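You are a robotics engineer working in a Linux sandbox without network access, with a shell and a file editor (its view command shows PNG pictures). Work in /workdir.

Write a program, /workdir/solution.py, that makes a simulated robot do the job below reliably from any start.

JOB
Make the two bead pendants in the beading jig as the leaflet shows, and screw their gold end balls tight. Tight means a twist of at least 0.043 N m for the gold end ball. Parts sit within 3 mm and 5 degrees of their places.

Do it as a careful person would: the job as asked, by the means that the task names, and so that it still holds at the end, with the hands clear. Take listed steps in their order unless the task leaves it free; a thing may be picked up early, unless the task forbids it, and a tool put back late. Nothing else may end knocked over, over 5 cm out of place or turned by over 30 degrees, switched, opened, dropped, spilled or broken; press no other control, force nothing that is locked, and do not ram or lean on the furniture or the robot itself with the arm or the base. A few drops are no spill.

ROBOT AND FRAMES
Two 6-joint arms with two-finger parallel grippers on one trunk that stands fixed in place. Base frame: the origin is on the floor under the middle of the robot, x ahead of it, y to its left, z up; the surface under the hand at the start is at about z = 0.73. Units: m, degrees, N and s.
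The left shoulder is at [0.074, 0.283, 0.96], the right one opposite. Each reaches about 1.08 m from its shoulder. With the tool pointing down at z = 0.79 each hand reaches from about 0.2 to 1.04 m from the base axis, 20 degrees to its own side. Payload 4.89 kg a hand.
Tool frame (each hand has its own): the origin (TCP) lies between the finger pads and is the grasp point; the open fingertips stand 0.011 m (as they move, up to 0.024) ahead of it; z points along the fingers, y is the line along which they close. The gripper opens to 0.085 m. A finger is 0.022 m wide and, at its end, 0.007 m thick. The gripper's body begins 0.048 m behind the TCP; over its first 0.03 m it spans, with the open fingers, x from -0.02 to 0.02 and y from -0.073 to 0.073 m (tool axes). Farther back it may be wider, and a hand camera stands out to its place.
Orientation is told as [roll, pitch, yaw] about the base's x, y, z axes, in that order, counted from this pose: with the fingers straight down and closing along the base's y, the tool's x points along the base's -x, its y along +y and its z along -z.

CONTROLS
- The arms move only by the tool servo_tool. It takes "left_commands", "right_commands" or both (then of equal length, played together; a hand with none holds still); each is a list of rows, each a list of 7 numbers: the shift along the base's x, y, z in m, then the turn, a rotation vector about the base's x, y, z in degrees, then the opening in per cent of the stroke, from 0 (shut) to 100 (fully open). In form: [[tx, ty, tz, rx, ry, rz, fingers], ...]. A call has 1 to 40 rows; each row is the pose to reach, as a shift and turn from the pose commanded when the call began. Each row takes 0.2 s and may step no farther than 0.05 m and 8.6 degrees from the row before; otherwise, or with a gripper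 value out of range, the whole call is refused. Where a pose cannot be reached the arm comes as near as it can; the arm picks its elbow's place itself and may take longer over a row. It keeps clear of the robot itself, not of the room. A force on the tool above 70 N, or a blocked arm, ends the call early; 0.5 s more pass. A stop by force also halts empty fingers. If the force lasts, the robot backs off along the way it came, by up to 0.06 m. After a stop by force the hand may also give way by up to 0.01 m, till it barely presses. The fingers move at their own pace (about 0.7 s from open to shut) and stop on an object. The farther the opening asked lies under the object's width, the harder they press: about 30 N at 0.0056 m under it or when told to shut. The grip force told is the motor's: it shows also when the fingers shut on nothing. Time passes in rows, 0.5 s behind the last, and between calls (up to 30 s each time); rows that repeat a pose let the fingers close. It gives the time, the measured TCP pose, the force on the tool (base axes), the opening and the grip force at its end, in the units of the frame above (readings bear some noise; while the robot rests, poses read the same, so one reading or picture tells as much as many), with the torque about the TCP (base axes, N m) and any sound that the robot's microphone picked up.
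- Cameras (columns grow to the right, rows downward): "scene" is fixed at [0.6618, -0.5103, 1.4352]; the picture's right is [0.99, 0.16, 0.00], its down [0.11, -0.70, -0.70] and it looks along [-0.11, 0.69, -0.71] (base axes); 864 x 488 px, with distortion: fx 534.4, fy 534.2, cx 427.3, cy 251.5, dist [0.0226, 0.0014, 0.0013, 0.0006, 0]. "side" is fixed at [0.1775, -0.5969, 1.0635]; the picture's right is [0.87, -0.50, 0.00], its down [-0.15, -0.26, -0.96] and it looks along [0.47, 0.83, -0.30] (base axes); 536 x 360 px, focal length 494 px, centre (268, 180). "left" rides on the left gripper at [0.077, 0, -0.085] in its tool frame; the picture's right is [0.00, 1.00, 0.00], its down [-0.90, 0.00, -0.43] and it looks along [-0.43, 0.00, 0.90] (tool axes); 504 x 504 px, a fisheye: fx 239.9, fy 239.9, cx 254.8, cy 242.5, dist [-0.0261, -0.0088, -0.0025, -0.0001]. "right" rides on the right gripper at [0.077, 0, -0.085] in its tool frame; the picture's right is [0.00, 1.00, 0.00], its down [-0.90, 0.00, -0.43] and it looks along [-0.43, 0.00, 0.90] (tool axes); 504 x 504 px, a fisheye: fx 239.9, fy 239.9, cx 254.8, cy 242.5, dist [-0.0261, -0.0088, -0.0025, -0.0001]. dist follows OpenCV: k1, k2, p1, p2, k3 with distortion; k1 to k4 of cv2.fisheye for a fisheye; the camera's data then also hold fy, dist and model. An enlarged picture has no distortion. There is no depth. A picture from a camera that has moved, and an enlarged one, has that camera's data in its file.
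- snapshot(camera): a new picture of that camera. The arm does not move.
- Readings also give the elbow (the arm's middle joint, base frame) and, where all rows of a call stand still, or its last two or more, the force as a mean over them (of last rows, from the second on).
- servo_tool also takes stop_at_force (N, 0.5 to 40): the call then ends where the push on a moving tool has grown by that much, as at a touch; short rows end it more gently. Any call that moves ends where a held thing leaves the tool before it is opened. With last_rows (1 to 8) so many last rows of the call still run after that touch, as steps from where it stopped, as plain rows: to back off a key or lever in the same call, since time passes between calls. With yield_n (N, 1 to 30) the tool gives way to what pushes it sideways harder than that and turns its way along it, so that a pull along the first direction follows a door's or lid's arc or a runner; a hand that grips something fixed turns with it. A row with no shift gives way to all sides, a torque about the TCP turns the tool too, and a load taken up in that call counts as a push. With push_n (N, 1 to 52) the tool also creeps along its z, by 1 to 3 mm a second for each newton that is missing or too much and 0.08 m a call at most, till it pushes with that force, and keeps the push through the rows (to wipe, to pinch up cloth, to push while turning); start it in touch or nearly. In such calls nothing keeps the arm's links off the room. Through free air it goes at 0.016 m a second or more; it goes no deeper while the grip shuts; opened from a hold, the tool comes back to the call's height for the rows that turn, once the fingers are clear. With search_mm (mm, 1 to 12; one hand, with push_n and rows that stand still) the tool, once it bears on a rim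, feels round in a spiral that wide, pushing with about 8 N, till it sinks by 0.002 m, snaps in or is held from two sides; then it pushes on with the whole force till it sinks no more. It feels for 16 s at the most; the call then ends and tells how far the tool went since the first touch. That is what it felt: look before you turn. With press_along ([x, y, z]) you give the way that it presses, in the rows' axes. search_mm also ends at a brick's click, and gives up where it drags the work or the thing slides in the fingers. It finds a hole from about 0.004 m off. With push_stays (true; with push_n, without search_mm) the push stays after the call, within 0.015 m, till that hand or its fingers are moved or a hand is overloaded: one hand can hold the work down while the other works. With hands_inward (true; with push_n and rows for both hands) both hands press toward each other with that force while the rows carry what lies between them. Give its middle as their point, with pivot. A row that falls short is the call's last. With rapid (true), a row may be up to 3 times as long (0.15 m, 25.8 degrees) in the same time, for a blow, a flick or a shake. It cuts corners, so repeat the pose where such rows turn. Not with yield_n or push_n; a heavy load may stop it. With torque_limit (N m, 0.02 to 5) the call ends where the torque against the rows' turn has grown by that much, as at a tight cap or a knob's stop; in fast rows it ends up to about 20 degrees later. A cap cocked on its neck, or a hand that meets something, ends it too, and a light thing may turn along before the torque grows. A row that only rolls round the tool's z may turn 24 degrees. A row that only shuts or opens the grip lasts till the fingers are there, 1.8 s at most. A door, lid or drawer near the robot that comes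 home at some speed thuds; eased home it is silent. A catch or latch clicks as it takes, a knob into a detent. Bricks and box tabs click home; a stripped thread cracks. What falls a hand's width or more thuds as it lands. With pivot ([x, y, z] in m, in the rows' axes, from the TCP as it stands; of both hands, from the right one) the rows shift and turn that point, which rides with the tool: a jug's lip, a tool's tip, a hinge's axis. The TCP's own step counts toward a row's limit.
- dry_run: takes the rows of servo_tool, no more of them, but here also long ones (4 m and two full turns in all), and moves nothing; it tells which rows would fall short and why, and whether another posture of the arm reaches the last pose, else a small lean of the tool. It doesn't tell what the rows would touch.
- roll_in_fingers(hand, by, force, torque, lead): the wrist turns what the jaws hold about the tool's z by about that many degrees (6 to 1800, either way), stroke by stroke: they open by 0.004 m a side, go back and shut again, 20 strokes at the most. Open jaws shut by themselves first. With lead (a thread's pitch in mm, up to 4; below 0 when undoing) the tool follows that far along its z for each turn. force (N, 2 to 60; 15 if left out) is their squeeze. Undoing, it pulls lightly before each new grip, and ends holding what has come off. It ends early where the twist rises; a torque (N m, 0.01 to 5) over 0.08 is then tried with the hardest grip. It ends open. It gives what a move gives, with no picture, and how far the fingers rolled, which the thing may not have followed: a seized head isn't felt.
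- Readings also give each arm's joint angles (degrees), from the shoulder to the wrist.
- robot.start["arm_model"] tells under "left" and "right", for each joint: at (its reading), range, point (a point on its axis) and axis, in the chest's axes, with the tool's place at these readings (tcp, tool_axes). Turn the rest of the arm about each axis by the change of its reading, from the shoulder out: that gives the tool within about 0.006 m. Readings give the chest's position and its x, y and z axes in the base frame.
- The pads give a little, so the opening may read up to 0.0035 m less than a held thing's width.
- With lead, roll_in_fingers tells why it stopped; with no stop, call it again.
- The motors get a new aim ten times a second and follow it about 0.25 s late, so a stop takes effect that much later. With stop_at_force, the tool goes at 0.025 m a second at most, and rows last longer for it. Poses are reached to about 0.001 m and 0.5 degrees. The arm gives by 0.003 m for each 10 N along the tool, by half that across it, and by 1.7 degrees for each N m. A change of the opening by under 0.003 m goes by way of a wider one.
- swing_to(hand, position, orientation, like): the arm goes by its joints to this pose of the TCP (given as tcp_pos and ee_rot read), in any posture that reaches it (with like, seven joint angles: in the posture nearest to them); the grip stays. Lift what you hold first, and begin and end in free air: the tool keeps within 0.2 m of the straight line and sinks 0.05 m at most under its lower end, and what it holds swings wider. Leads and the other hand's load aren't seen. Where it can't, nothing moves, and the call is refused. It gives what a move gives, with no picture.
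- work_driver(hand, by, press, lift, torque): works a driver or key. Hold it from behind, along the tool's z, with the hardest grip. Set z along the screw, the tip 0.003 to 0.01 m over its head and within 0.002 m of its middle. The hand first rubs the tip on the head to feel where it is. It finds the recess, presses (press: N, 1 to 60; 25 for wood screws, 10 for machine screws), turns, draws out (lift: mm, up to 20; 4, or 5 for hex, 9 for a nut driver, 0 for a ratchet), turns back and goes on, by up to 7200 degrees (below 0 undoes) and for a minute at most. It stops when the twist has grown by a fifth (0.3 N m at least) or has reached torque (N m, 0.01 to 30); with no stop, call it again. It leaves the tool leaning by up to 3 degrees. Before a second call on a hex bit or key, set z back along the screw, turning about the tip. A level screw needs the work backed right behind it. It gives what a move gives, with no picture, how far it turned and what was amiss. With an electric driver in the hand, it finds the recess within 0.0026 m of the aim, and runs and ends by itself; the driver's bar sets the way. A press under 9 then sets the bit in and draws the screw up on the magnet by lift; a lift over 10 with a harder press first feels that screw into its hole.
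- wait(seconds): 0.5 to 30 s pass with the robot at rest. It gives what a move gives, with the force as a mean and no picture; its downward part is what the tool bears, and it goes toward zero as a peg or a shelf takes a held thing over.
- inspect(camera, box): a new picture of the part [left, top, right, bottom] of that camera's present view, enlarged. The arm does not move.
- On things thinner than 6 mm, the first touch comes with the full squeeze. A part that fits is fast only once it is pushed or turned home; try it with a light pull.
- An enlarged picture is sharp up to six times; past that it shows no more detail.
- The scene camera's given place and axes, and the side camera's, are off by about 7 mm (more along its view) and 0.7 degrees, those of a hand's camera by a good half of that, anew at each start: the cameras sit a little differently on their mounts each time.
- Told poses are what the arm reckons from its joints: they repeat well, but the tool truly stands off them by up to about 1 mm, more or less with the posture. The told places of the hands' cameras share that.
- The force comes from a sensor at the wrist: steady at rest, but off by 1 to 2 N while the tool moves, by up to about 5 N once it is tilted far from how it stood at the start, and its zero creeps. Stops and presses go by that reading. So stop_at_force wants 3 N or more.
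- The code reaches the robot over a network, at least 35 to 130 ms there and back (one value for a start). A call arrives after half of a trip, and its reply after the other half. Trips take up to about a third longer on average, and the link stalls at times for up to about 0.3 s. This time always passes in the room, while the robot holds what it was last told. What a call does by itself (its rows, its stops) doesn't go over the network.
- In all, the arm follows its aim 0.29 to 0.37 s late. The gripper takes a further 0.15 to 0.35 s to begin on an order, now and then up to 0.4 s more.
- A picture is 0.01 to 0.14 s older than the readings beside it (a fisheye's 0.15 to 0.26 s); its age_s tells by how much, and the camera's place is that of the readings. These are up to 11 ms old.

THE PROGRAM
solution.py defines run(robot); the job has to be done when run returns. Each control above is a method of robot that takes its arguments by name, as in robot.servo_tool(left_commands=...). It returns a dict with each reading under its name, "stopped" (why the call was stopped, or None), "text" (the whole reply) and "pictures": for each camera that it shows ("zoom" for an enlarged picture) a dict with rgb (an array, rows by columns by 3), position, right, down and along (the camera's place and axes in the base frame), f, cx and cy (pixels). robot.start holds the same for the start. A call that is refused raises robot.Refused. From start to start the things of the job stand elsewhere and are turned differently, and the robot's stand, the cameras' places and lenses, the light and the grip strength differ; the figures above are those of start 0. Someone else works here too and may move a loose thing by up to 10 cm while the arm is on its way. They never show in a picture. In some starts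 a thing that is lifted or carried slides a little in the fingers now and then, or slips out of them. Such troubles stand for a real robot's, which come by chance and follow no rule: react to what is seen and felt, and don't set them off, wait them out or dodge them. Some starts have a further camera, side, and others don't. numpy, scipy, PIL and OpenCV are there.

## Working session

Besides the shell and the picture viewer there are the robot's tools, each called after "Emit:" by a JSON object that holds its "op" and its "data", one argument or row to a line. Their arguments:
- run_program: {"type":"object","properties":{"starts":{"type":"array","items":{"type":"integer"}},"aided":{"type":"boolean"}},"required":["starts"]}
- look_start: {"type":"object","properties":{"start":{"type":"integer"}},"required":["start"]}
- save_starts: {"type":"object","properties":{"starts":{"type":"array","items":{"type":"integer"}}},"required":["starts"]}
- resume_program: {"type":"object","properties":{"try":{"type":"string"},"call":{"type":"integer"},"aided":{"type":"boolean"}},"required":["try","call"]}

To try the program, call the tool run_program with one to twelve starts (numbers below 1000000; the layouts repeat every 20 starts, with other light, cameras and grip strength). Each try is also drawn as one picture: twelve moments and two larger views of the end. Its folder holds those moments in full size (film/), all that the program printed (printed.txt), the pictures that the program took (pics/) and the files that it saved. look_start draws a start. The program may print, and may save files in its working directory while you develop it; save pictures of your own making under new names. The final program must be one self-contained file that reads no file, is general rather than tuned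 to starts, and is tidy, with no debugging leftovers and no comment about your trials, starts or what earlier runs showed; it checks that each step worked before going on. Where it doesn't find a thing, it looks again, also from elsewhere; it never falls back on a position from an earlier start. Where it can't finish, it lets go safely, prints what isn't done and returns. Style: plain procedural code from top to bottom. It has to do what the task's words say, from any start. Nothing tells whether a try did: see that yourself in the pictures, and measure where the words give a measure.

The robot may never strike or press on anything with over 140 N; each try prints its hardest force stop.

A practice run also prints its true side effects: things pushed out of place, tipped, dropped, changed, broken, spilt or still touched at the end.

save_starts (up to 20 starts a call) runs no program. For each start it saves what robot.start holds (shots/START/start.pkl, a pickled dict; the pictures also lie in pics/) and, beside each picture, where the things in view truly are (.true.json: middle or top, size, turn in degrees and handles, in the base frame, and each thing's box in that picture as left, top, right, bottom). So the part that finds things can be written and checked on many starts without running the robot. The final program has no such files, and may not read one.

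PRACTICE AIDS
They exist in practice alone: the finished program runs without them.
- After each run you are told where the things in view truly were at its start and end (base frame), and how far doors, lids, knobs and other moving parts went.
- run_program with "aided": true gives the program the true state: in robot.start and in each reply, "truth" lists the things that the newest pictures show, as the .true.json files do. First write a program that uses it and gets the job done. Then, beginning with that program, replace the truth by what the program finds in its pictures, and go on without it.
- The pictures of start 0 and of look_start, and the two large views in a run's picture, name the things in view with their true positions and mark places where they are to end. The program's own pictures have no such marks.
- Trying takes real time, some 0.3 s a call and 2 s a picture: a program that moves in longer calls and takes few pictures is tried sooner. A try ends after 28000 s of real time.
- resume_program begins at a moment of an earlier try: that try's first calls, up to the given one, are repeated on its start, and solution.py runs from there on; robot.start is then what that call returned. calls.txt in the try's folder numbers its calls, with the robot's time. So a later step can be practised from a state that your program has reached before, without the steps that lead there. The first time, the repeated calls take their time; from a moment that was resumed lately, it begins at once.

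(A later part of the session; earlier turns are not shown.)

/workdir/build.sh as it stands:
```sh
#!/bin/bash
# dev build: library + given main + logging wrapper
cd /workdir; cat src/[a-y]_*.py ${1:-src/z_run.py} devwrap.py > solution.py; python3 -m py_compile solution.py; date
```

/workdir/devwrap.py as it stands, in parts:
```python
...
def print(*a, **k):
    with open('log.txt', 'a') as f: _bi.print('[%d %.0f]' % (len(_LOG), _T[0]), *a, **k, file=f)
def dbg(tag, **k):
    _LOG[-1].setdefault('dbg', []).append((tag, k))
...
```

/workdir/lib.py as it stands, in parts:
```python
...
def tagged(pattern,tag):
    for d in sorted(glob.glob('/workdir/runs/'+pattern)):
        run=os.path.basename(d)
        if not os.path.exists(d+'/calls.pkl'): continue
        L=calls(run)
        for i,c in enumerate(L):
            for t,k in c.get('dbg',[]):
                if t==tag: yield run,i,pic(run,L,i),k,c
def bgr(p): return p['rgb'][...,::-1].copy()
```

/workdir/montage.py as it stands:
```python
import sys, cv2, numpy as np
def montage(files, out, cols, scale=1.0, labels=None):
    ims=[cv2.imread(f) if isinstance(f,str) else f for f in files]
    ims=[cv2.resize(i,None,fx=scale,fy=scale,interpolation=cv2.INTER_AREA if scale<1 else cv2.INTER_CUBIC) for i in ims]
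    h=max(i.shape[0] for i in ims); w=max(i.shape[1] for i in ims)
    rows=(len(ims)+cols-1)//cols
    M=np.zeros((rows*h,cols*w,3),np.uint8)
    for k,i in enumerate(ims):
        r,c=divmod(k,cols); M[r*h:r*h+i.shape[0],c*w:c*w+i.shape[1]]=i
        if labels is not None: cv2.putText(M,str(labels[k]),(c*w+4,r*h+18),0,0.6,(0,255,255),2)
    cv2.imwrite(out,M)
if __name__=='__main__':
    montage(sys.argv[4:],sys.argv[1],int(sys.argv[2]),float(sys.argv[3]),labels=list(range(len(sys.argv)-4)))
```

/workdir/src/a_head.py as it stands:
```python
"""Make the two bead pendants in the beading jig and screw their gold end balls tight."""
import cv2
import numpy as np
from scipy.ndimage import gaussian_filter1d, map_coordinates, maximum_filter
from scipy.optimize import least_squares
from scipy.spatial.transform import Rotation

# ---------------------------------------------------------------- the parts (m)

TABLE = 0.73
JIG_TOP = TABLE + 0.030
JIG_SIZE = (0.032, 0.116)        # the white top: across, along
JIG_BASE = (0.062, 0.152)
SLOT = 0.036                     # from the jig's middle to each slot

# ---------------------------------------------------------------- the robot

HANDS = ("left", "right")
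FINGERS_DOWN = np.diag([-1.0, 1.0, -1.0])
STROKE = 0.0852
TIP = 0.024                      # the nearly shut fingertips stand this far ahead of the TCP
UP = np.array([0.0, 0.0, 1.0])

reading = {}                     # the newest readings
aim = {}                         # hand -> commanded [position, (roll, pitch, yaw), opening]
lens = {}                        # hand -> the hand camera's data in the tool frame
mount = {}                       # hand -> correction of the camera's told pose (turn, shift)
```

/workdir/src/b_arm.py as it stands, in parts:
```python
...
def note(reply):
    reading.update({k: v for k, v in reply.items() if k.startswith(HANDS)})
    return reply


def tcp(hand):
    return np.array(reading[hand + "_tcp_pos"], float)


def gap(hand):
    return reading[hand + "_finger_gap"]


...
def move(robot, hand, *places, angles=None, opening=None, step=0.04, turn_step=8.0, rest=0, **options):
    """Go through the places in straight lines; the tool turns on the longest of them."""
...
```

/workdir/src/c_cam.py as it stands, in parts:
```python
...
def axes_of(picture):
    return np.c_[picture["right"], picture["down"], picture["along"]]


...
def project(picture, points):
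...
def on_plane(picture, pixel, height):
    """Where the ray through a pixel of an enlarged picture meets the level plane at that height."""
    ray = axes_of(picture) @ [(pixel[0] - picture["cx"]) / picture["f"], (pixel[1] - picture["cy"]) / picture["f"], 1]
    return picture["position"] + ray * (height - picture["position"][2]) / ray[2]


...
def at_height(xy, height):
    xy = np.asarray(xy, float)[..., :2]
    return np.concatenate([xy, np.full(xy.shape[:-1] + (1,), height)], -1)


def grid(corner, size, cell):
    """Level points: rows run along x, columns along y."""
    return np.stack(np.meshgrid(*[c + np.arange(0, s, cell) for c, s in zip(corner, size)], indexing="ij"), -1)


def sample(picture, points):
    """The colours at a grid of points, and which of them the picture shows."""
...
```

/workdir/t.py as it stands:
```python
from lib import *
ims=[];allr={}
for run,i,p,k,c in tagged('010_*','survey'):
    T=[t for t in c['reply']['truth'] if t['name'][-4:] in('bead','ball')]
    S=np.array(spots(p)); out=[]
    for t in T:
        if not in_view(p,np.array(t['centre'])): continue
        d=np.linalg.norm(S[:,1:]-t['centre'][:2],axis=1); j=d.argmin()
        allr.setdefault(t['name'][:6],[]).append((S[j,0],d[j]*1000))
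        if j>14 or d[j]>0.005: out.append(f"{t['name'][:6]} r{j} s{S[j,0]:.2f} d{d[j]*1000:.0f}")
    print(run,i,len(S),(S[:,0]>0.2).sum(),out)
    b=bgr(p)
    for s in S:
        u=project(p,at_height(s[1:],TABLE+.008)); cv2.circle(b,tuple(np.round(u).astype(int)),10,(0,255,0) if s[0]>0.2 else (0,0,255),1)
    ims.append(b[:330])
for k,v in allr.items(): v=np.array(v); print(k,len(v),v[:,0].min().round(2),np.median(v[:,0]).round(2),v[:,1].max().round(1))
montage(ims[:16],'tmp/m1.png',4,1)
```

View /workdir/tmp/m1.png

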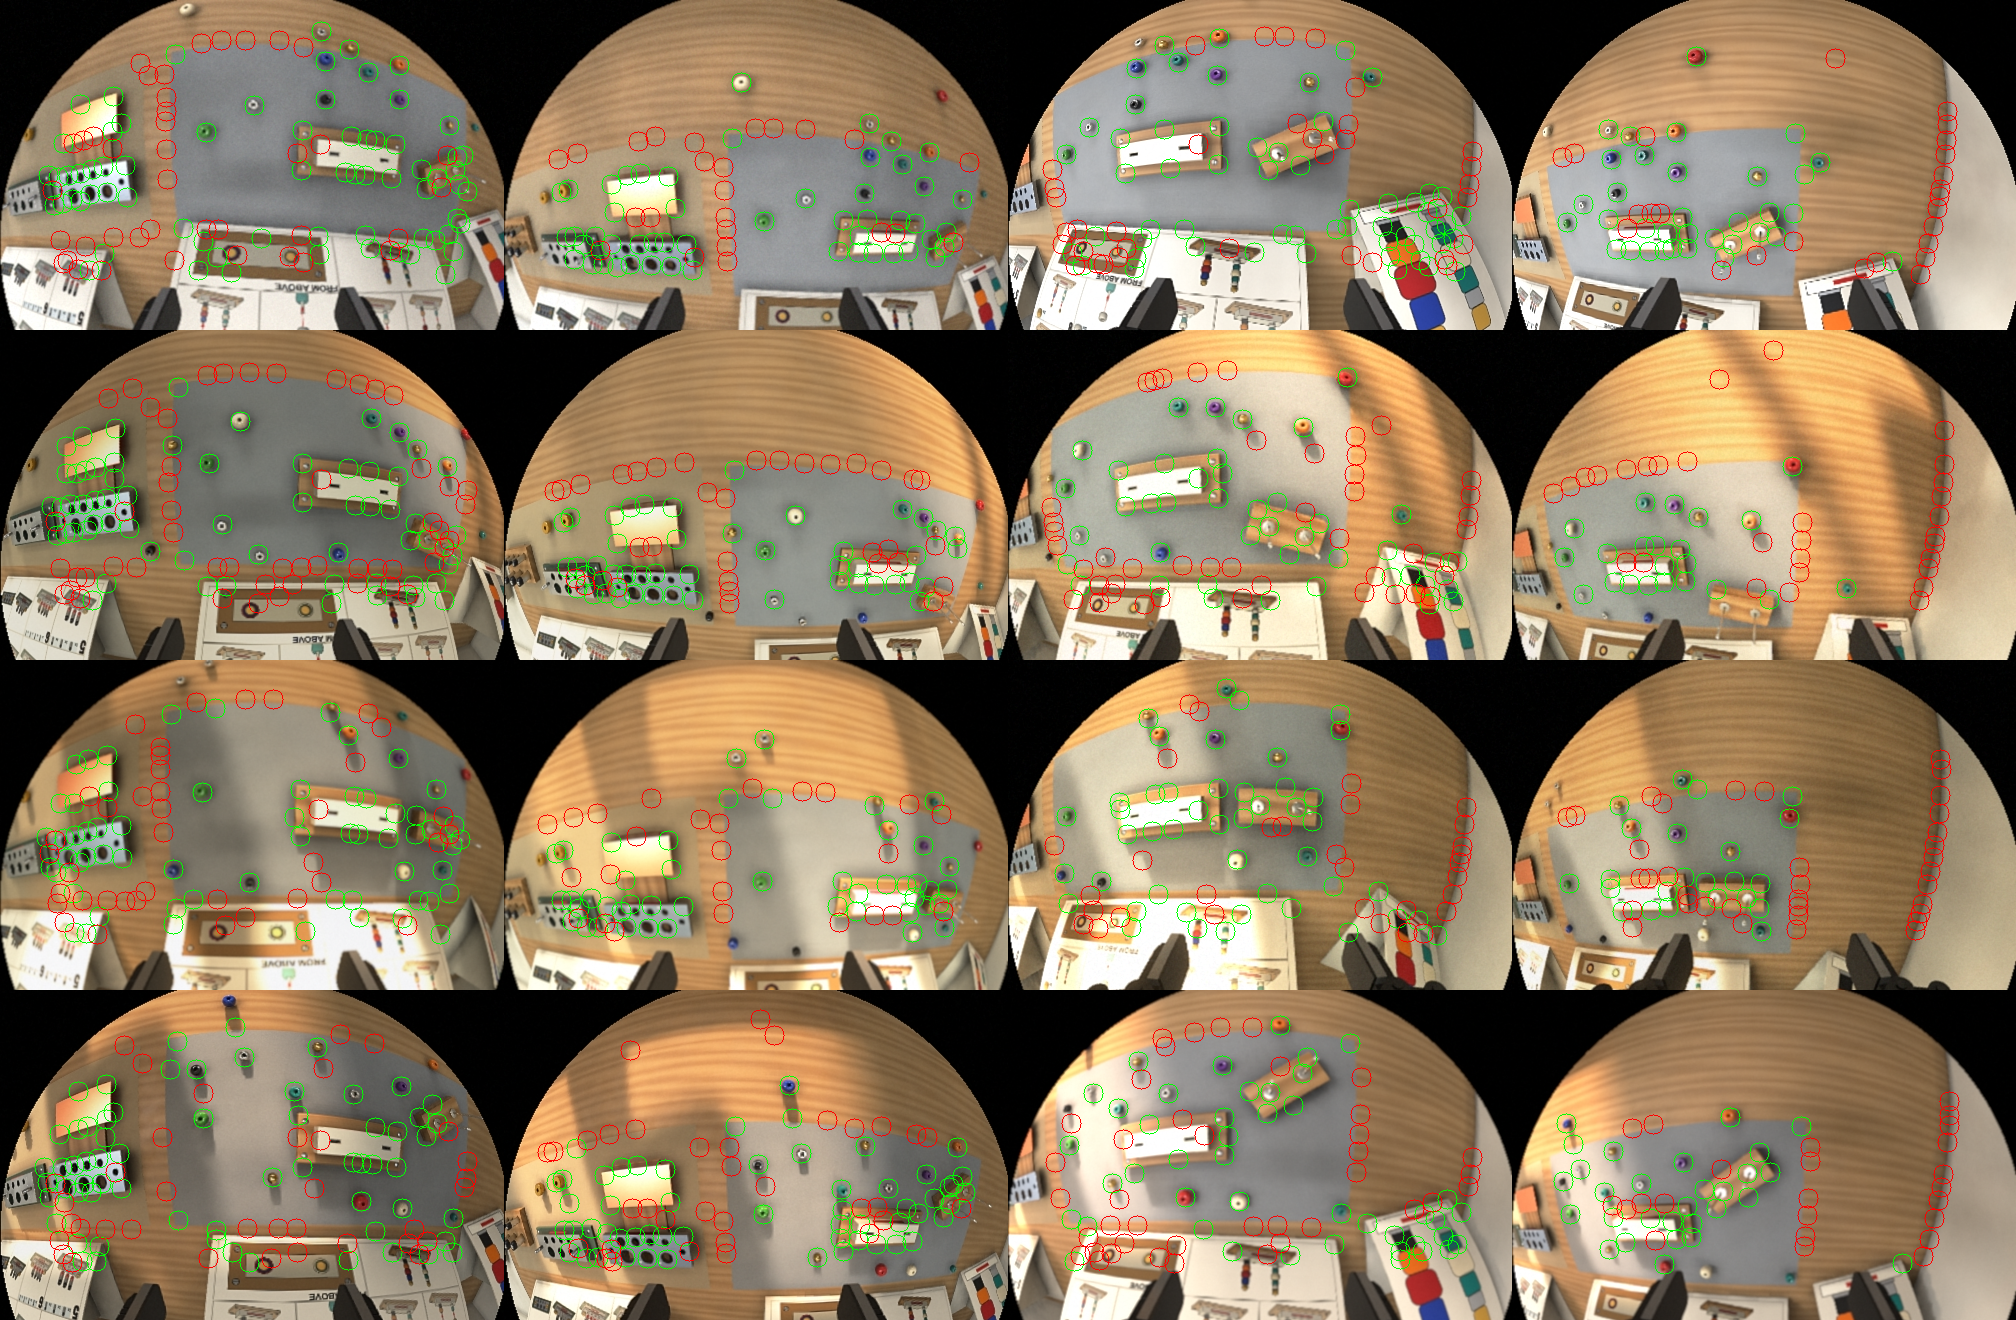

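```bash
cd /workdir && cat > src/e_bead.py <<'E'


# ---------------------------------------------------------------- finding beads

def patch(offset, radius):
    """A filter that takes the mean over a disc, set off from the middle (in cells)."""
    n = int(radius + np.abs(offset).max())
    rows, columns = np.mgrid[-n:n + 1, -n:n + 1]
    disc = (np.hypot(rows - offset[0], columns - offset[1]) <= radius).astype(np.float32)
    return disc / disc.sum()


def in_view(picture, points):
    """Which points a wide hand picture shows clear of the gripper, and not too much from the side."""
    rays = points - picture["position"]
    rays /= np.linalg.norm(rays, axis=-1, keepdims=True)
    _, down, along = np.moveaxis(rays @ axes_of(picture), -1, 0)
    return (down < 0.13) & (along > 0.55) & (rays[..., 2] < -0.72)


def spots(picture):
    """Small things that stand out from the table in a wide picture: (strength, x, y), strongest first."""
    cell = 0.0015
    points = at_height(grid(picture["position"][:2] - 0.39, (0.78, 0.78), cell), TABLE + 0.008)
    logs = np.clip(80 * np.log(sample(picture, points)[0] / 12 + 1), 0, 255).astype(np.uint8)
    odd = (logs.astype(np.float32) - cv2.medianBlur(logs, 31)) / 80
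    grey = odd.mean(2)
    tint = np.linalg.norm(odd - grey[..., None], axis=2)
    grain = np.abs(grey - cv2.GaussianBlur(grey, (0, 0), 1.5))
    odd = np.minimum(0.7 * np.abs(grey) + 3 * tint + 3 * grain, 0.8)
    around = np.sort([cv2.filter2D(odd, -1, patch(0.021 / cell * way, 0.005 / cell)) for way in ways(12)], axis=0)
    score = cv2.filter2D(odd, -1, patch((0, 0), 0.007 / cell)) - around[-5:-1].mean(0)
    peaks = (score == maximum_filter(score, 15)) & (score > 0.06) & in_view(picture, points)
    return sorted(((float(s), *p[:2]) for s, p in zip(score[peaks], points[peaks])), reverse=True)
E
cat >> src/c_cam.py <<'E'


def ways(n):
    """n directions, evenly spread round a circle."""
    t = np.arange(n) * 2 * np.pi / n
    return np.c_[np.cos(t), np.sin(t)]
E
python3 t.py
```

```text
010_start13 15 67 31 []
010_start13 18 52 31 []
010_start13 37 63 32 ['orange r3 s0.59 d6', 'blue b r8 s0.46 d6', 'gold e r9 s0.45 d6']
010_start13 40 44 21 ['black  r2 s0.72 d5']
010_start14 15 66 37 ['silver r18 s0.30 d3']
010_start14 18 52 26 ['gold e r3 s0.69 d41']
010_start14 43 60 24 ['silver r45 s0.09 d6', 'red me r9 s0.41 d5']
010_start14 46 42 16 []
010_start19 15 61 35 ['gold e r8 s0.38 d12']
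010_start19 18 42 26 ['gold e r9 s0.38 d9']
010_start19 41 47 28 ['orange r7 s0.44 d7', 'red me r9 s0.41 d7', 'gold e r13 s0.35 d9']
010_start19 44 40 18 ['cream  r13 s0.24 d66', 'orange r3 s0.53 d6', 'red me r5 s0.45 d7']
010_start3 15 59 38 []
010_start3 18 56 30 []
010_start3 43 55 23 ['silver r12 s0.43 d14', 'orange r5 s0.60 d6']
010_start3 46 41 17 ['silver r8 s0.35 d5']
010_start5 15 57 32 ['cream  r9 s0.51 d5', 'silver r4 s0.59 d6']
010_start5 18 49 31 []
010_start5 45 61 31 ['silver r7 s0.50 d6', 'cream  r13 s0.43 d5']
010_start5 48 49 24 ['gold e r0 s0.72 d5', 'gold e r7 s0.49 d6']
010_start7 15 73 37 ['silver r7 s0.54 d10', 'teal b r4 s0.60 d5', 'red me r10 s0.41 d5']
010_start7 18 63 31 []
010_start7 47 57 31 ['silver r7 s0.52 d12']
010_start7 50 54 26 ['silver r7 s0.48 d6', 'silver r5 s0.54 d5']
silver 29 0.09 0.53 13.8
teal b 33 0.46 0.61 5.2
black  13 0.37 0.6 5.3
blue b 11 0.45 0.55 5.8
gold e 41 0.35 0.51 41.1
green  12 0.63 0.72 3.7
cream  13 0.24 0.63 65.9
orange 18 0.44 0.56 7.5
purple 12 0.61 0.71 4.6
red me 12 0.41 0.55 6.5
```

```bash
cd /workdir && python3 - <<'E'
s=open('src/a_head.py').read()
s=s.replace('''SLOT = 0.036                     # from the jig's middle to each slot
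''','''SLOT = 0.036                     # from the jig's middle to each slot
BORE = 0.0026                    # radius of a bead's hole

# kind -> radius, height, rounding of the flank, hue in degrees (None: no colour)
BEADS = {"silver": (0.0069, 0.010, 0.40, None), "black": (0.0073, 0.013, 0.23, None),
         "teal": (0.0079, 0.014, 0.37, 170), "blue": (0.0089, 0.018, 0.45, 230),
         "orange": (0.0094, 0.016, 0.50, 24), "cream": (0.0105, 0.018, 0.54, 42),
         "red": (0.0112, 0.019, 0.48, 358), "gold": (0.0068, 0.014, 0.42, 40),
         "green": (0.0094, 0.016, 0.50, 110), "purple": (0.0079, 0.014, 0.37, 275)}
''')
open('src/a_head.py','w').write(s)
E
cat >> src/e_bead.py <<'E'


def sharpened(picture, point):
    """The enlarged picture at 0.2 mm a pixel at that point, with its edges in sixteen directions."""
    scale = np.linalg.norm(point - picture["position"]) / picture["f"] / 0.0002
    rgb = cv2.resize(picture["rgb"], None, fx=scale, fy=scale, interpolation=cv2.INTER_AREA)
    logs = cv2.GaussianBlur(np.log(rgb.astype(np.float32) + 15), (0, 0), 1.1)
    logs = 2.5 * logs - 1.5 * logs.mean(2, keepdims=True)                  # colour tells more than shade
    down, right = np.gradient(logs, axis=(0, 1))
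    edges = []
    for c, s in ways(32)[:16]:
        across = np.linalg.norm(c * right + s * down, axis=2).astype(np.float32)
        sides = [cv2.warpAffine(across, np.array([[1, 0, k * c], [0, 1, k * s]]), across.shape[::-1]) for k in (-3.5, 3.5)]
        along = np.linalg.norm(c * down - s * right, axis=2)
        ridge = cv2.GaussianBlur((across - 0.5 * (sides[0] + sides[1]) - 0.5 * along).astype(np.float32), (0, 0), 0.8)
        edges.append(np.tanh(np.maximum(ridge, 0) / 0.03))
    return dict(picture, rgb=rgb, edges=edges, f=picture["f"] * scale,
                cx=(picture["cx"] + 0.5) * scale - 0.5, cy=(picture["cy"] + 0.5) * scale - 0.5)


def turned_shape(radii, heights, centre, axis):
    """Points on a turned body with these radii at these heights along its axis."""
    side = np.cross(axis, [1.0, 0.0, 0.0] if abs(axis[0]) < 0.9 else [0.0, 1.0, 0.0])
    side /= np.linalg.norm(side)
    round_ = ways(96) @ [side, np.cross(axis, side)]
    return np.concatenate([centre + r * round_ + h * axis for r, h in zip(radii, heights)])


def outline(view, points):
    """The outline of a convex body: for each of 32 directions, the pixel that lies farthest that way."""
    uv = project(view, points)
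    return uv[(uv @ ways(32).T).argmax(0)]


def bead_outlines(view, kind, centre, axis):
    """The outline of a bead, and that of its hole's mouth where the camera sees it."""
    radius, height, rounding, _ = BEADS[kind]
    s = np.sin(np.linspace(-np.pi / 2, np.pi / 2, 11))
    lines = [outline(view, turned_shape(radius * np.sqrt(1 - rounding * s * s), s * height / 2, centre, axis))]
    facing = np.dot(view["position"] - centre, axis) / np.linalg.norm(view["position"] - centre)
    if kind != "gold" and abs(facing) > 0.5:
        lines.append(outline(view, turned_shape([BORE], [np.sign(facing) * (height / 2 - 0.0003)], centre, axis)))
    return lines


def best_shift(view, lines, weights, reach):
    """Slide outlines over the edges by up to reach (m): the best score and its shift in pixels."""
    n = int(reach / 0.0002)
    total = sum(w * cv2.getRectSubPix(view["edges"][i % 16], (2 * n + 1, 2 * n + 1), tuple(uv))
                for line, weight in zip(lines, weights) for i, (uv, w) in enumerate(zip(line, weight)) if w)
    total = cv2.GaussianBlur(total / np.sum(weights[:len(lines)]), (0, 0), 0.6)
    row, column = np.unravel_index(total.argmax(), total.shape)
    return float(total[row, column]), np.array([column - n, row - n], float)


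def match_bead(view, kind, centre, reach, axis=UP):
    """Fit a bead of that kind near the centre, at the centre's height: (score, centre)."""
    for reach in (reach, 0.0016):
        score, shift = best_shift(view, bead_outlines(view, kind, centre, axis), [np.ones(32), np.full(32, 0.4)], reach)
        centre = on_plane(view, project(view, centre) + shift, centre[2])
    return score, centre


def bead_colour(view, kind, centre, axis=UP):
    """Hue and saturation of the fitted bead, its brightness against the ground and that of its hole against it."""
    lines = bead_outlines(view, kind, centre, axis)
    middle = lines[0].mean(0)

    def median_in(line, hole=None):
        mask = cv2.fillPoly(np.zeros(view["rgb"].shape[:2], np.uint8), [np.int32(line)], 1)
        if hole is not None:
            cv2.fillPoly(mask, [np.int32(hole)], 0)
        return np.median(view["rgb"][mask > 0], axis=0) + 1 if mask.any() else np.ones(3)

    body = median_in(middle + 0.85 * (lines[0] - middle), lines[1] if len(lines) > 1 else None)
    ground = median_in(middle + 1.8 * (lines[0] - middle), middle + 1.2 * (lines[0] - middle))
    top = outline(view, turned_shape([0.7 * BORE], [BEADS[kind][1] / 2], centre, axis))
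    hue, saturation, _ = cv2.cvtColor(np.float32([[body]]), cv2.COLOR_RGB2HSV)[0, 0]
    return hue, saturation, body.max() / ground.max(), median_in(top).max() / body.max()
E
cat > t.py <<'E'
from lib import *
import time
res={}
for run,i,p,k,c in tagged('010_*','hover'):
    kind=k['t']['name'].split()[0]; c0=np.array(k['t']['centre'])
    t0=time.time(); v=sharpened(p,c0); t1=time.time()
    sc={kk:match_bead(v,kk,at_height(c0+[0.005,-0.004,0],TABLE+BEADS[kk][1]/2),0.012) for kk in BEADS}
    t2=time.time()
    other=max((s[0],kk) for kk,s in sc.items() if BEADS[kk][:3]!=BEADS[kind][:3])
    res.setdefault(kind,[]).append(np.r_[sc[kind][0],other[0],(sc[kind][1]-c0)[:2]*1000,bead_colour(v,kind,sc[kind][1])])
print(t1-t0,t2-t1)
np.set_printoptions(precision=2)
for k,v in res.items(): v=np.array(v); print(k,len(v),'\n  ',v.min(0),'\n  ',np.median(v,0),'\n  ',v.max(0))
E
python3 t.py
```

```text
0.11527729034423828 0.018731117248535156
cream 6 
   [ 0.76  0.37 -0.75 -0.79 33.75  0.2   1.21  0.22] 
   [ 0.84  0.39  0.42 -0.25 40.89  0.27  1.71  0.27] 
   [ 0.9   0.4   1.12  0.67 48.21  0.41  1.91  0.33]
silver 12 
   [ 0.62  0.47 -1.61 -1.06 20.57  0.12  0.9   0.34] 
   [ 0.74  0.52 -0.48 -0.12 36.53  0.2   1.28  0.41] 
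   [ 0.81  0.57  1.15  0.78 46.67  0.42  1.8   0.49]
teal 12 
   [  0.75   0.67  -0.7   -0.86 158.75   0.48   0.66   0.13] 
   [  0.81   0.78   0.65  -0.27 168.69   0.53   0.9    0.27] 
   [  0.89   0.88   1.14   0.74 176.95   0.64   1.06   0.3 ]
black 6 
   [ 0.6   0.52 -1.15 -0.68  0.    0.02  0.31  0.05] 
   [ 0.65  0.56 -0.15  0.04 34.29  0.17  0.41  0.07] 
   [ 0.69  0.59  1.81  0.72 45.    0.33  0.45  0.1 ]
orange 6 
   [ 0.88  0.74 -0.93 -0.79 20.74  0.5   1.14  0.18] 
   [ 0.91  0.82  0.13 -0.19 22.53  0.8   1.62  0.27] 
   [ 0.97  0.87  1.59  0.89 42.44  0.86  2.05  0.3 ]
red 6 
   [ 0.79  0.45 -0.96 -0.57  1.54  0.7   0.94  0.15] 
   [ 0.88  0.51  0.9  -0.09  3.01  0.73  1.23  0.24] 
   [0.92 0.56 1.32 0.63 4.2  0.79 1.73 0.25]
blue 6 
   [  0.85   0.72  -0.97  -0.26 228.49   0.46   0.76   0.13] 
   [  0.89   0.75  -0.15   0.14 229.87   0.57   0.99   0.23] 
   [  0.93   0.8    1.34   0.46 234.71   0.63   1.22   0.31]
gold 12 
   [ 0.91  0.49 -1.15 -0.83 31.58  0.6   0.89  0.99] 
   [ 0.94  0.51  0.12 -0.25 36.54  0.63  1.1   1.39] 
   [ 0.96  0.52  0.69  0.57 39.35  0.73  1.38  1.58]
```

```bash
cd /workdir && python3 - <<'E'
from lib import *
ims=[]
for run,i,p,k,c in tagged('010_*','block'):
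    b=bgr(p); ims.append(b)
montage(ims,'tmp/m1.png',3,1.3)
E
```

```text
(no output)
```

View /workdir/tmp/m1.png

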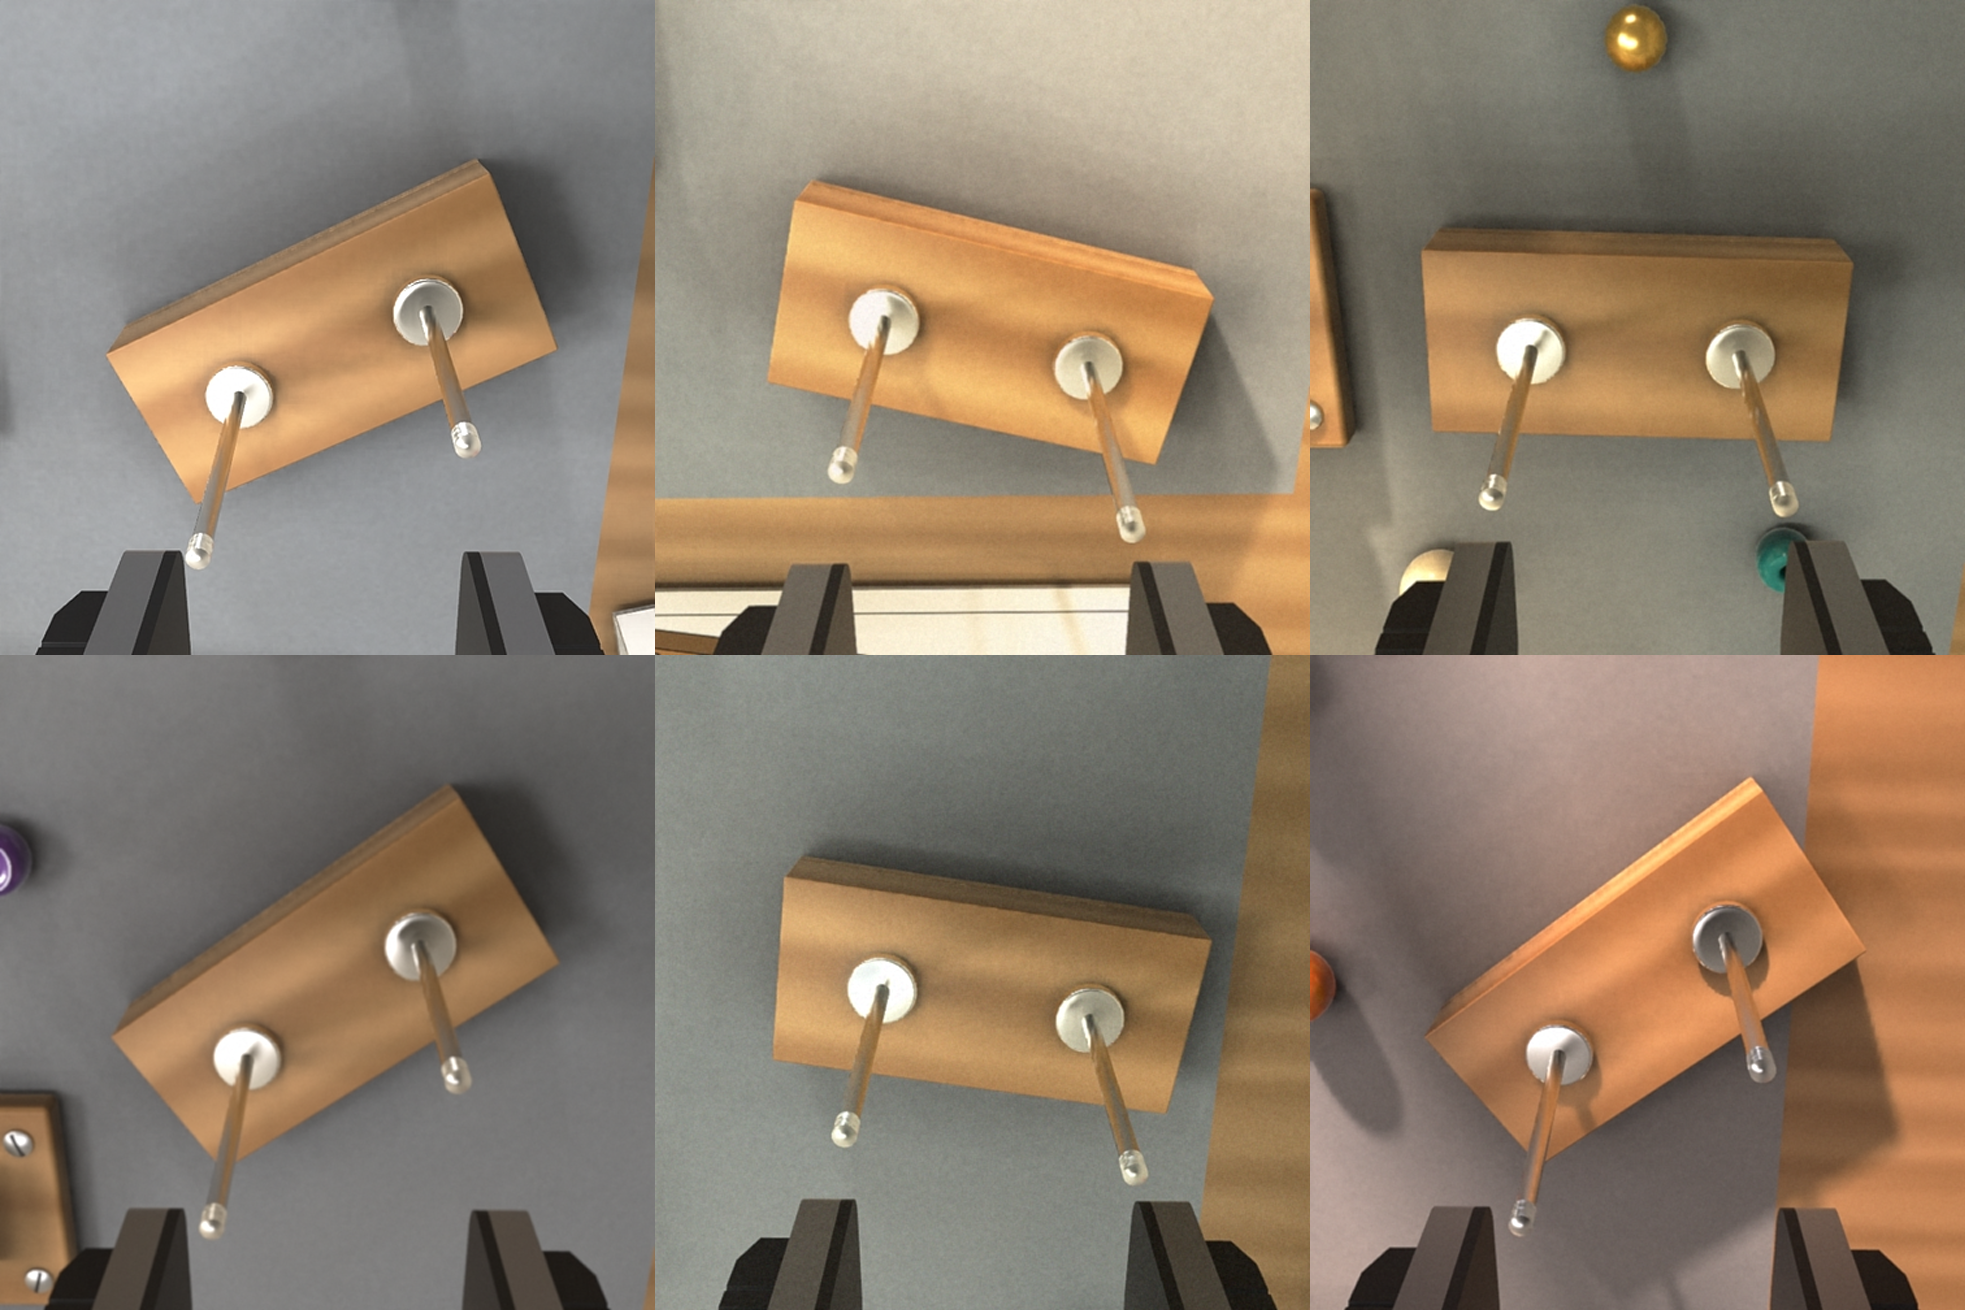

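```bash
cd /workdir && python3 - <<'E'
from lib import *
ims=[]
for s in range(20):
    S=pickle.load(open(f'shots/{s}/start.pkl','rb'))
    for cam in ('scene','side'):
        if cam not in S['pictures']: continue
        p=S['pictures'][cam]
        for h in HANDS:
            t=np.array(S[h+'_tcp_pos']); u=project(p,t+[0,0,0.06]); H,W=p['rgb'].shape[:2]
            d=np.linalg.norm(t-p['position'])
            if 60<u[0]<W-60 and 60<u[1]<H-30: print(s,cam,h,d.round(2),u,S[h+'_ee_rot'],p['position'])
L=pickle.load(open('runs/006_start11/log.pkl','rb'))
print([(e[0],e[1]) for e in L])
E
```

```text
0 scene right 0.58 [382.8312 191.4219] [0.0, 0.0, 0.0] [ 0.6618 -0.5103  1.4352]
1 scene left 0.78 [323.496  301.6572] [0.1, -0.1, 0.0] [0.2742 0.2755 1.802 ]
1 scene right 0.96 [664.945   75.8816] [0.0, 0.0, 0.0] [0.2742 0.2755 1.802 ]
1 side right 0.77 [406.8101  77.9648] [0.0, 0.0, 0.0] [ 0.1354 -0.6115  1.2026]
2 scene left 0.83 [320.5797 177.3723] [0.0, 0.0, -0.1] [-0.0039  0.0136  1.4973]
2 scene right 0.77 [558.1145 152.4403] [0.0, 0.0, 0.0] [-0.0039  0.0136  1.4973]
3 scene left 0.81 [155.5488 179.3659] [0.0, 0.0, 0.1] [0.2824 0.0126 1.681 ]
3 scene right 0.68 [680.5945 279.3413] [0.0, 0.0, 0.0] [0.2824 0.0126 1.681 ]
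3 side left 1.0 [177.541   60.8334] [0.0, 0.0, 0.1] [ 0.2146 -0.5585  1.0438]
4 scene left 0.76 [647.5188 300.3324] [0.0, 0.0, 0.0] [0.8769 0.2418 1.7065]
4 scene right 0.9 [125.3573 129.1561] [0.0, 0.0, -0.1] [0.8769 0.2418 1.7065]
4 side right 0.56 [387.035  109.9073] [0.0, 0.0, -0.1] [ 0.1042 -0.4648  1.1856]
5 scene left 0.98 [263.0851  81.3871] [0.0, 0.0, 0.0] [ 0.1208 -0.1129  1.6322]
5 scene right 0.72 [660.5531 255.2034] [0.0, 0.0, 0.0] [ 0.1208 -0.1129  1.6322]
6 scene right 0.59 [438.1634 150.313 ] [0.0, 0.0, 0.0] [ 0.7298 -0.4791  1.4307]
7 scene right 0.61 [444.4143  84.1594] [0.0, -0.1, 0.0] [ 0.4059 -0.6585  1.1885]
7 side left 1.73 [214.8858 105.9554] [0.0, 0.0, 0.0] [-0.2852 -1.1221  1.4428]
7 side right 1.4 [287.9042 125.8863] [0.0, -0.1, 0.0] [-0.2852 -1.1221  1.4428]
8 scene left 0.83 [144.5522 268.3306] [0.0, 0.0, 0.0] [0.2971 0.2484 1.7305]
8 scene right 0.84 [628.9894 130.747 ] [0.0, 0.0, 0.0] [0.2971 0.2484 1.7305]
8 side left 1.81 [199.0369 105.0413] [0.0, 0.0, 0.0] [-0.4331 -0.985   1.3917]
8 side right 1.34 [294.3538 127.5362] [0.0, 0.0, 0.0] [-0.4331 -0.985   1.3917]
9 scene left 1.28 [479.4661  63.4953] [0.0, 0.0, 0.0] [ 0.8746 -0.861   1.5121]
9 scene right 0.96 [385.2589 197.3371] [0.0, 0.0, 0.0] [ 0.8746 -0.861   1.5121]
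9 side left 1.33 [221.6259  70.4045] [0.0, 0.0, 0.0] [ 0.0465 -0.9066  1.272 ]
9 side right 0.98 [301.4797 126.6625] [0.0, 0.0, 0.0] [ 0.0465 -0.9066  1.272 ]
10 scene left 0.82 [288.3501 171.7225] [0.0, 0.0, 0.0] [-0.0059  0.0199  1.4963]
10 scene right 0.73 [583.9889 170.2222] [-0.1, -0.1, 0.0] [-0.0059  0.0199  1.4963]
11 scene left 0.83 [290.6057 293.4676] [0.0, 0.0, 0.0] [0.3586 0.1338 1.7927]
11 scene right 0.87 [628.3308 180.9872] [0.0, 0.0, 0.0] [0.3586 0.1338 1.7927]
11 side left 0.97 [159.6    79.234] [0.0, 0.0, 0.0] [ 0.0749 -0.5706  1.0739]
11 side right 0.69 [395.5806  73.2237] [0.0, 0.0, 0.0] [ 0.0749 -0.5706  1.0739]
12 scene left 0.79 [199.4198 184.3374] [0.0, 0.0, 0.0] [0.3154 0.0125 1.7106]
12 scene right 0.75 [667.0249 347.114 ] [0.0, 0.0, 0.0] [0.3154 0.0125 1.7106]
12 side left 1.31 [191.6953  78.8091] [0.0, 0.0, 0.0] [-0.0912 -0.7915  1.2124]
12 side right 0.93 [343.3223 105.7164] [0.0, 0.0, 0.0] [-0.0912 -0.7915  1.2124]
13 scene right 0.72 [694.8638 145.0318] [0.0, 0.0, 0.0] [ 0.2379 -0.5475  1.3659]
13 side left 1.84 [217.3455  93.6191] [0.0, 0.0, 0.0] [-0.1201 -1.2611  1.4309]
13 side right 1.47 [331.7354 133.9502] [0.0, 0.0, 0.0] [-0.1201 -1.2611  1.4309]
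14 scene left 0.81 [196.8736 198.4823] [0.0, 0.0, 0.0] [0.2757 0.1246 1.7628]
14 scene right 0.8 [685.0837 273.0328] [0.0, 0.0, 0.0] [0.2757 0.1246 1.7628]
15 scene right 0.54 [322.8321 232.6637] [0.0, 0.0, 0.0] [ 0.7526 -0.5065  1.4479]
15 side left 1.01 [118.1572  84.8016] [0.0, 0.0, 0.0] [ 0.0196 -0.5073  1.1403]
16 scene left 0.71 [283.845 176.411] [0.0, 0.0, 0.0] [-0.0028  0.0117  1.4886]
16 scene right 0.75 [509.3504 174.8905] [0.0, 0.0, 0.1] [-0.0028  0.0117  1.4886]
17 scene left 0.74 [577.5002 108.2571] [0.0, -0.1, 0.1] [0.678 0.091 1.699]
17 scene right 0.69 [210.9948 360.8208] [0.1, -0.2, -0.1] [0.678 0.091 1.699]
18 scene left 0.84 [297.9664  81.3369] [0.1, -0.1, 0.2] [ 0.1212 -0.2304  1.5469]
18 scene right 0.67 [580.0382 210.6291] [0.0, 0.0, 0.0] [ 0.1212 -0.2304  1.5469]
19 scene left 0.85 [247.7419 167.2818] [0.1, -0.1, -0.2] [-0.0032  0.0043  1.4967]
19 scene right 0.7 [454.0723 148.4009] [0.0, 0.0, 0.0] [-0.0032  0.0043  1.4967]
[('w', 'left'), ('bar', 'left'), ('bar', 'left'), ('w', 'left'), ('bar', 'left'), ('w', 'left'), ('bar', 'left'), ('side', 'side'), ('w', 'left'), ('bar', 'left'), ('side', 'side'), ('w', 'left'), ('bar', 'left'), ('bar', 'left'), ('w', 'left'), ('bar', 'left'), ('w', 'left'), ('bar', 'left'), ('side', 'side'), ('w', 'left'), ('bar', 'left'), ('side', 'side'), ('w', 'left'), ('silver', 'left'), ('w', 'left'), ('silver', 'left'), ('side', 'side'), ('w', 'left'), ('teal', 'left'), ('w', 'left'), ('teal', 'left'), ('side', 'side'), ('w', 'left'), ('cream', 'left'), ('w', 'left'), ('cream', 'left'), ('side', 'side'), ('w', 'left'), ('teal', 'left'), ('w', 'left'), ('teal', 'left'), ('side', 'side'), ('w', 'left'), ('silver', 'left'), ('w', 'left'), ('silver', 'left'), ('side', 'side'), ('w', 'left'), ('gold', 'left'), ('w', 'left'),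 ('gold', 'left'), ('side', 'side'), ('side', 'side'), ('side', 'side'), ('side', 'side')]
```

```bash
cd /workdir && cat > exp2.py <<'E'

def run(robot):
    note(robot.start)
    for hand in HANDS:
        aim[hand] = [tcp(hand), np.array(reading[hand + "_ee_rot"], float), gap(hand)]
        mount[hand] = np.zeros(6)
    cam = robot.start['pictures']['scene']
    P = np.array([0.55,-0.22,0.98])
    d = P - cam['position']; y0 = np.degrees(np.arctan2(d[1], d[0])) - 90
    for yaw, g in [(y0,0.03),(y0+90,0.03),(y0+90,0.004),(y0+45,0.03)]:
        move(robot,'right',P,angles=[0,0,yaw],opening=g,rest=4)
        u,v = project(cam,P+[0,0,0.07])
        robot.inspect(camera='scene',box=[int(u-130),max(0,int(v-130)),int(u+130),int(v+130)]); dbg('shape')
E
./build.sh exp2.py; python3 - <<'E'
from lib import *
L=pickle.load(open('runs/006_start11/log.pkl','rb'))
ims=[bgr(e[2]) for e in L if e[0] in('silver','teal','cream','gold')]+[bgr(e[2]) for e in L if e[0]=='bar'][2:5]
montage(ims,'tmp/m1.png',5,0.75)
E
```

```text
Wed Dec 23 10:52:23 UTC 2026
```

Emit:
{"op": "run_program", "data": {
  "starts": [7]
}}

```text
start 7: the program ran to its end; ended at 11 s after 8 calls; force stops 0; side effects: none; picture: runs/011_start7/film.png
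truly, at the start (base frame, m): pendant bar middle [0.609, 0.322, 0.783], turned -53.0 degrees; silver spacer bead middle [0.53, 0.037, 0.735], turned 94.0 degrees; teal barrel bead middle [0.558, 0.216, 0.737], turned 93.0 degrees; cream round bead middle [0.581, -0.038, 0.739], turned -165.0 degrees; teal barrel bead middle [0.524, 0.12, 0.737], turned 84.0 degrees; silver spacer bead middle [0.427, 0.021, 0.735], turned -119.0 degrees; pendant bar middle [0.638, 0.283, 0.783], turned -53.0 degrees; black drum bead middle [0.451, -0.11, 0.736], turned -62.0 degrees; orange round bead middle [0.627, 0.216, 0.738], turned -156.0 degrees; red melon bead middle [0.715, 0.026, 0.739], turned -160.0 degrees; blue barrel bead middle [0.742, -0.175, 0.739], turned 21.0 degrees; gold end ball middle [0.577, 0.037, 0.737], turned -77.0 degrees; gold end ball middle [0.568, 0.107, 0.737], turned -14.0 degrees; findings block middle [0.624, 0.302, 0.741], turned -53.0 degrees; green round bead middle [0.613, -0.099, 0.738], turned -90.0 degrees; purple barrel bead middle [0.543, 0.168, 0.737], turned -90.0 degrees
truly, at the end (base frame, m): pendant bar middle [0.609, 0.322, 0.783], turned -53.0 degrees; silver spacer bead middle [0.53, 0.037, 0.735], turned 94.0 degrees; teal barrel bead middle [0.558, 0.216, 0.737], turned 93.0 degrees; cream round bead middle [0.581, -0.038, 0.739], turned -165.0 degrees; teal barrel bead middle [0.524, 0.12, 0.737], turned 84.0 degrees; silver spacer bead middle [0.427, 0.021, 0.735], turned -119.0 degrees; pendant bar middle [0.638, 0.283, 0.783], turned -53.0 degrees; black drum bead middle [0.451, -0.11, 0.736], turned -62.0 degrees; orange round bead middle [0.627, 0.216, 0.738], turned -156.0 degrees; red melon bead middle [0.715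, 0.026, 0.739], turned -160.0 degrees; blue barrel bead middle [0.742, -0.175, 0.739], turned 21.0 degrees; gold end ball middle [0.577, 0.037, 0.737], turned -77.0 degrees; gold end ball middle [0.568, 0.107, 0.737], turned -14.0 degrees; copper sheet middle [0.568, -0.283, 0.747], turned -90.0 degrees; plate rest middle [0.618, -0.283, 0.738], turned -90.0 degrees; guide plate middle [0.668, -0.283, 0.751], turned -90.0 degrees
```

View /workdir/tmp/m1.png

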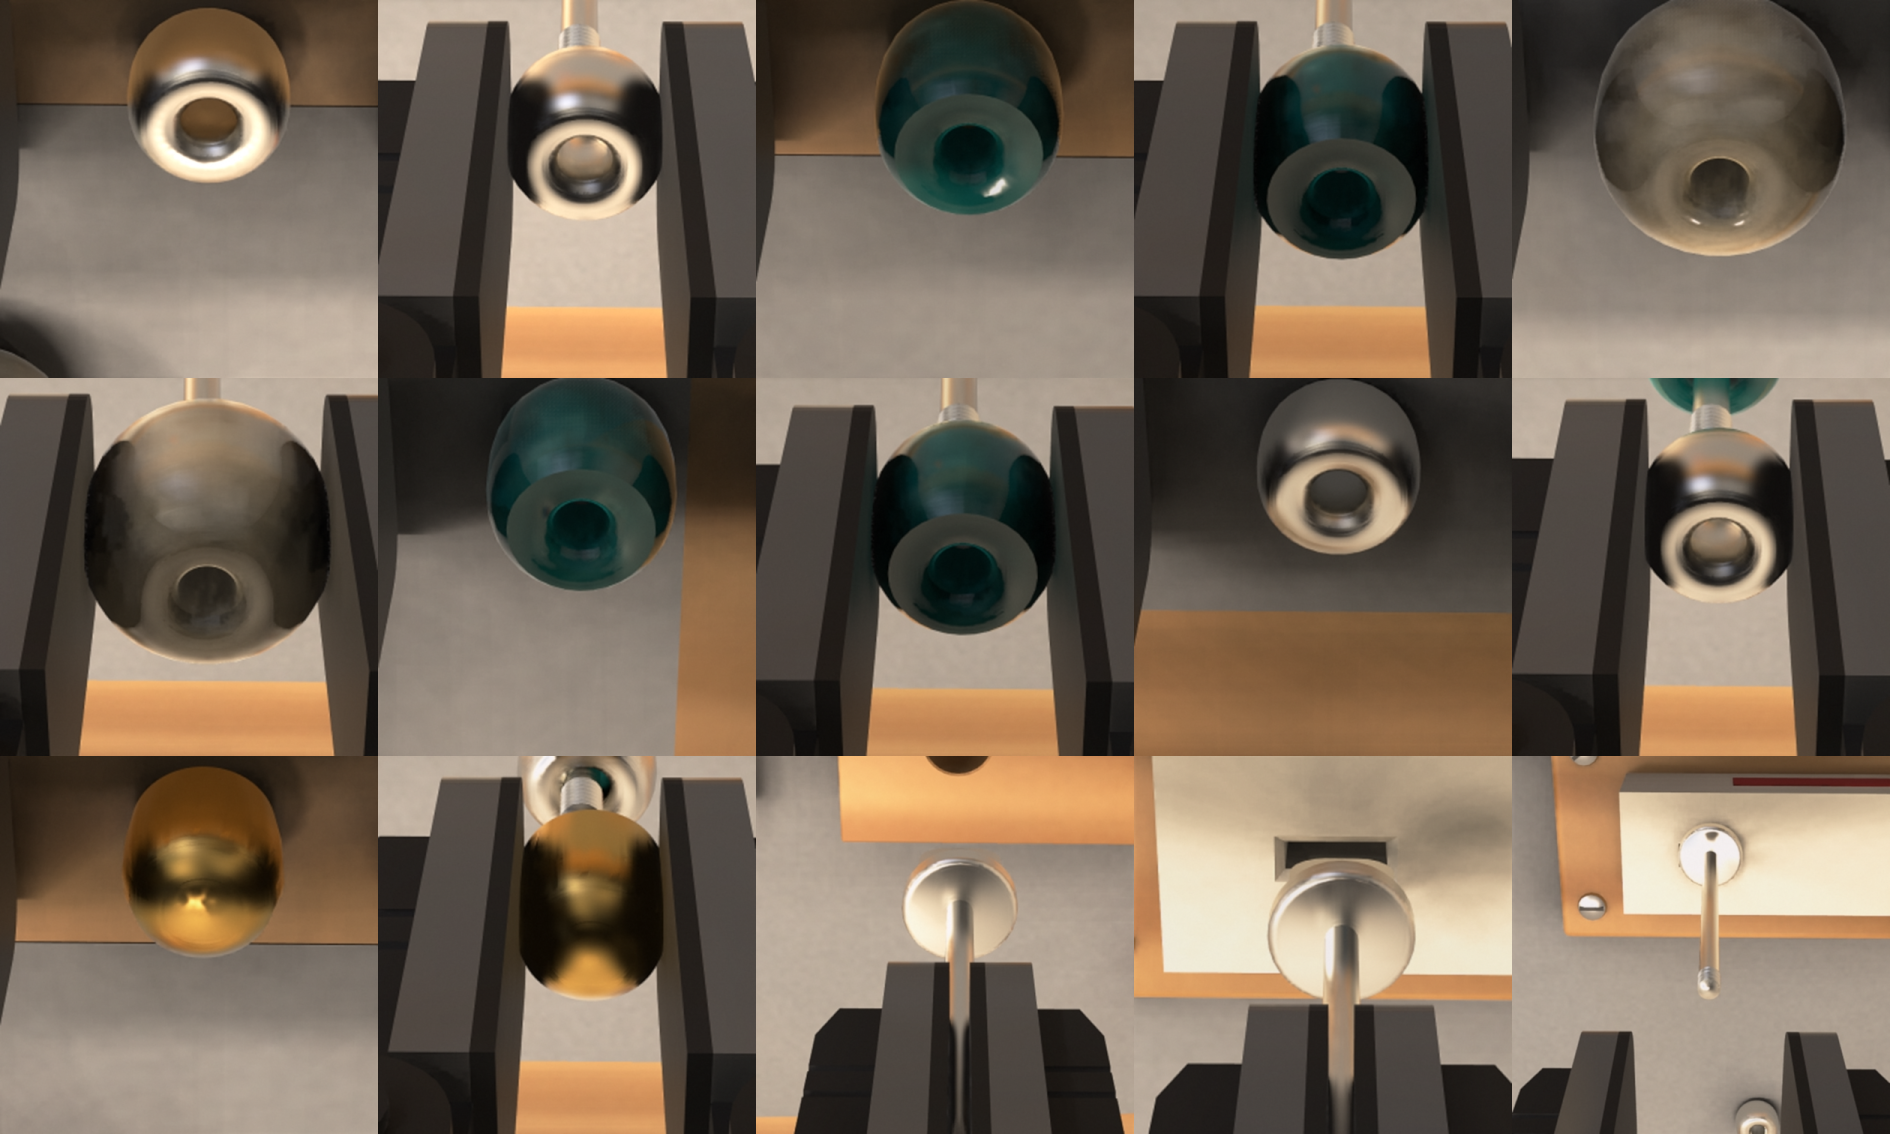

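```bash
cd /workdir && python3 - <<'E'
from lib import *
ims=[]
for run,i,p,k,c in tagged('011_*','shape'):
    t=np.array(c['reading']['right_tcp_pos']); r=np.array(p['right']); r[2]=0; r/=np.linalg.norm(r)
    hs=np.arange(0.2,-0.04,-0.0004); ws=np.arange(-0.12,0.12,0.0004)
    P=t+hs[:,None,None]*UP+ws[None,:,None]*r
    b=np.clip(255*(sample(p,P)[0]/255)**0.6,0,255).astype(np.uint8)[...,::-1].copy()
    for h in np.arange(-0.02,0.2,0.02):
        y=int((0.2-h)/0.0004); cv2.line(b,(0,y),(600,y),(0,255,0),1); cv2.putText(b,'%d'%round(h*1000),(0,y-2),0,0.4,(0,0,255))
    for w in np.arange(-0.1,0.11,0.02):
        x=int((w+0.12)/0.0004); cv2.line(b,(x,0),(x,600),(0,255,0),1); cv2.putText(b,'%d'%round(w*1000),(x,595),0,0.4,(0,0,255))
    ims.append(b); print(p['along'])
montage(ims,'tmp/m1.png',2,1.2)
E
```

```text
[ 0.2067  0.89   -0.4064]
[ 0.2067  0.89   -0.4064]
[ 0.2067  0.89   -0.4064]
[ 0.2067  0.89   -0.4064]
```

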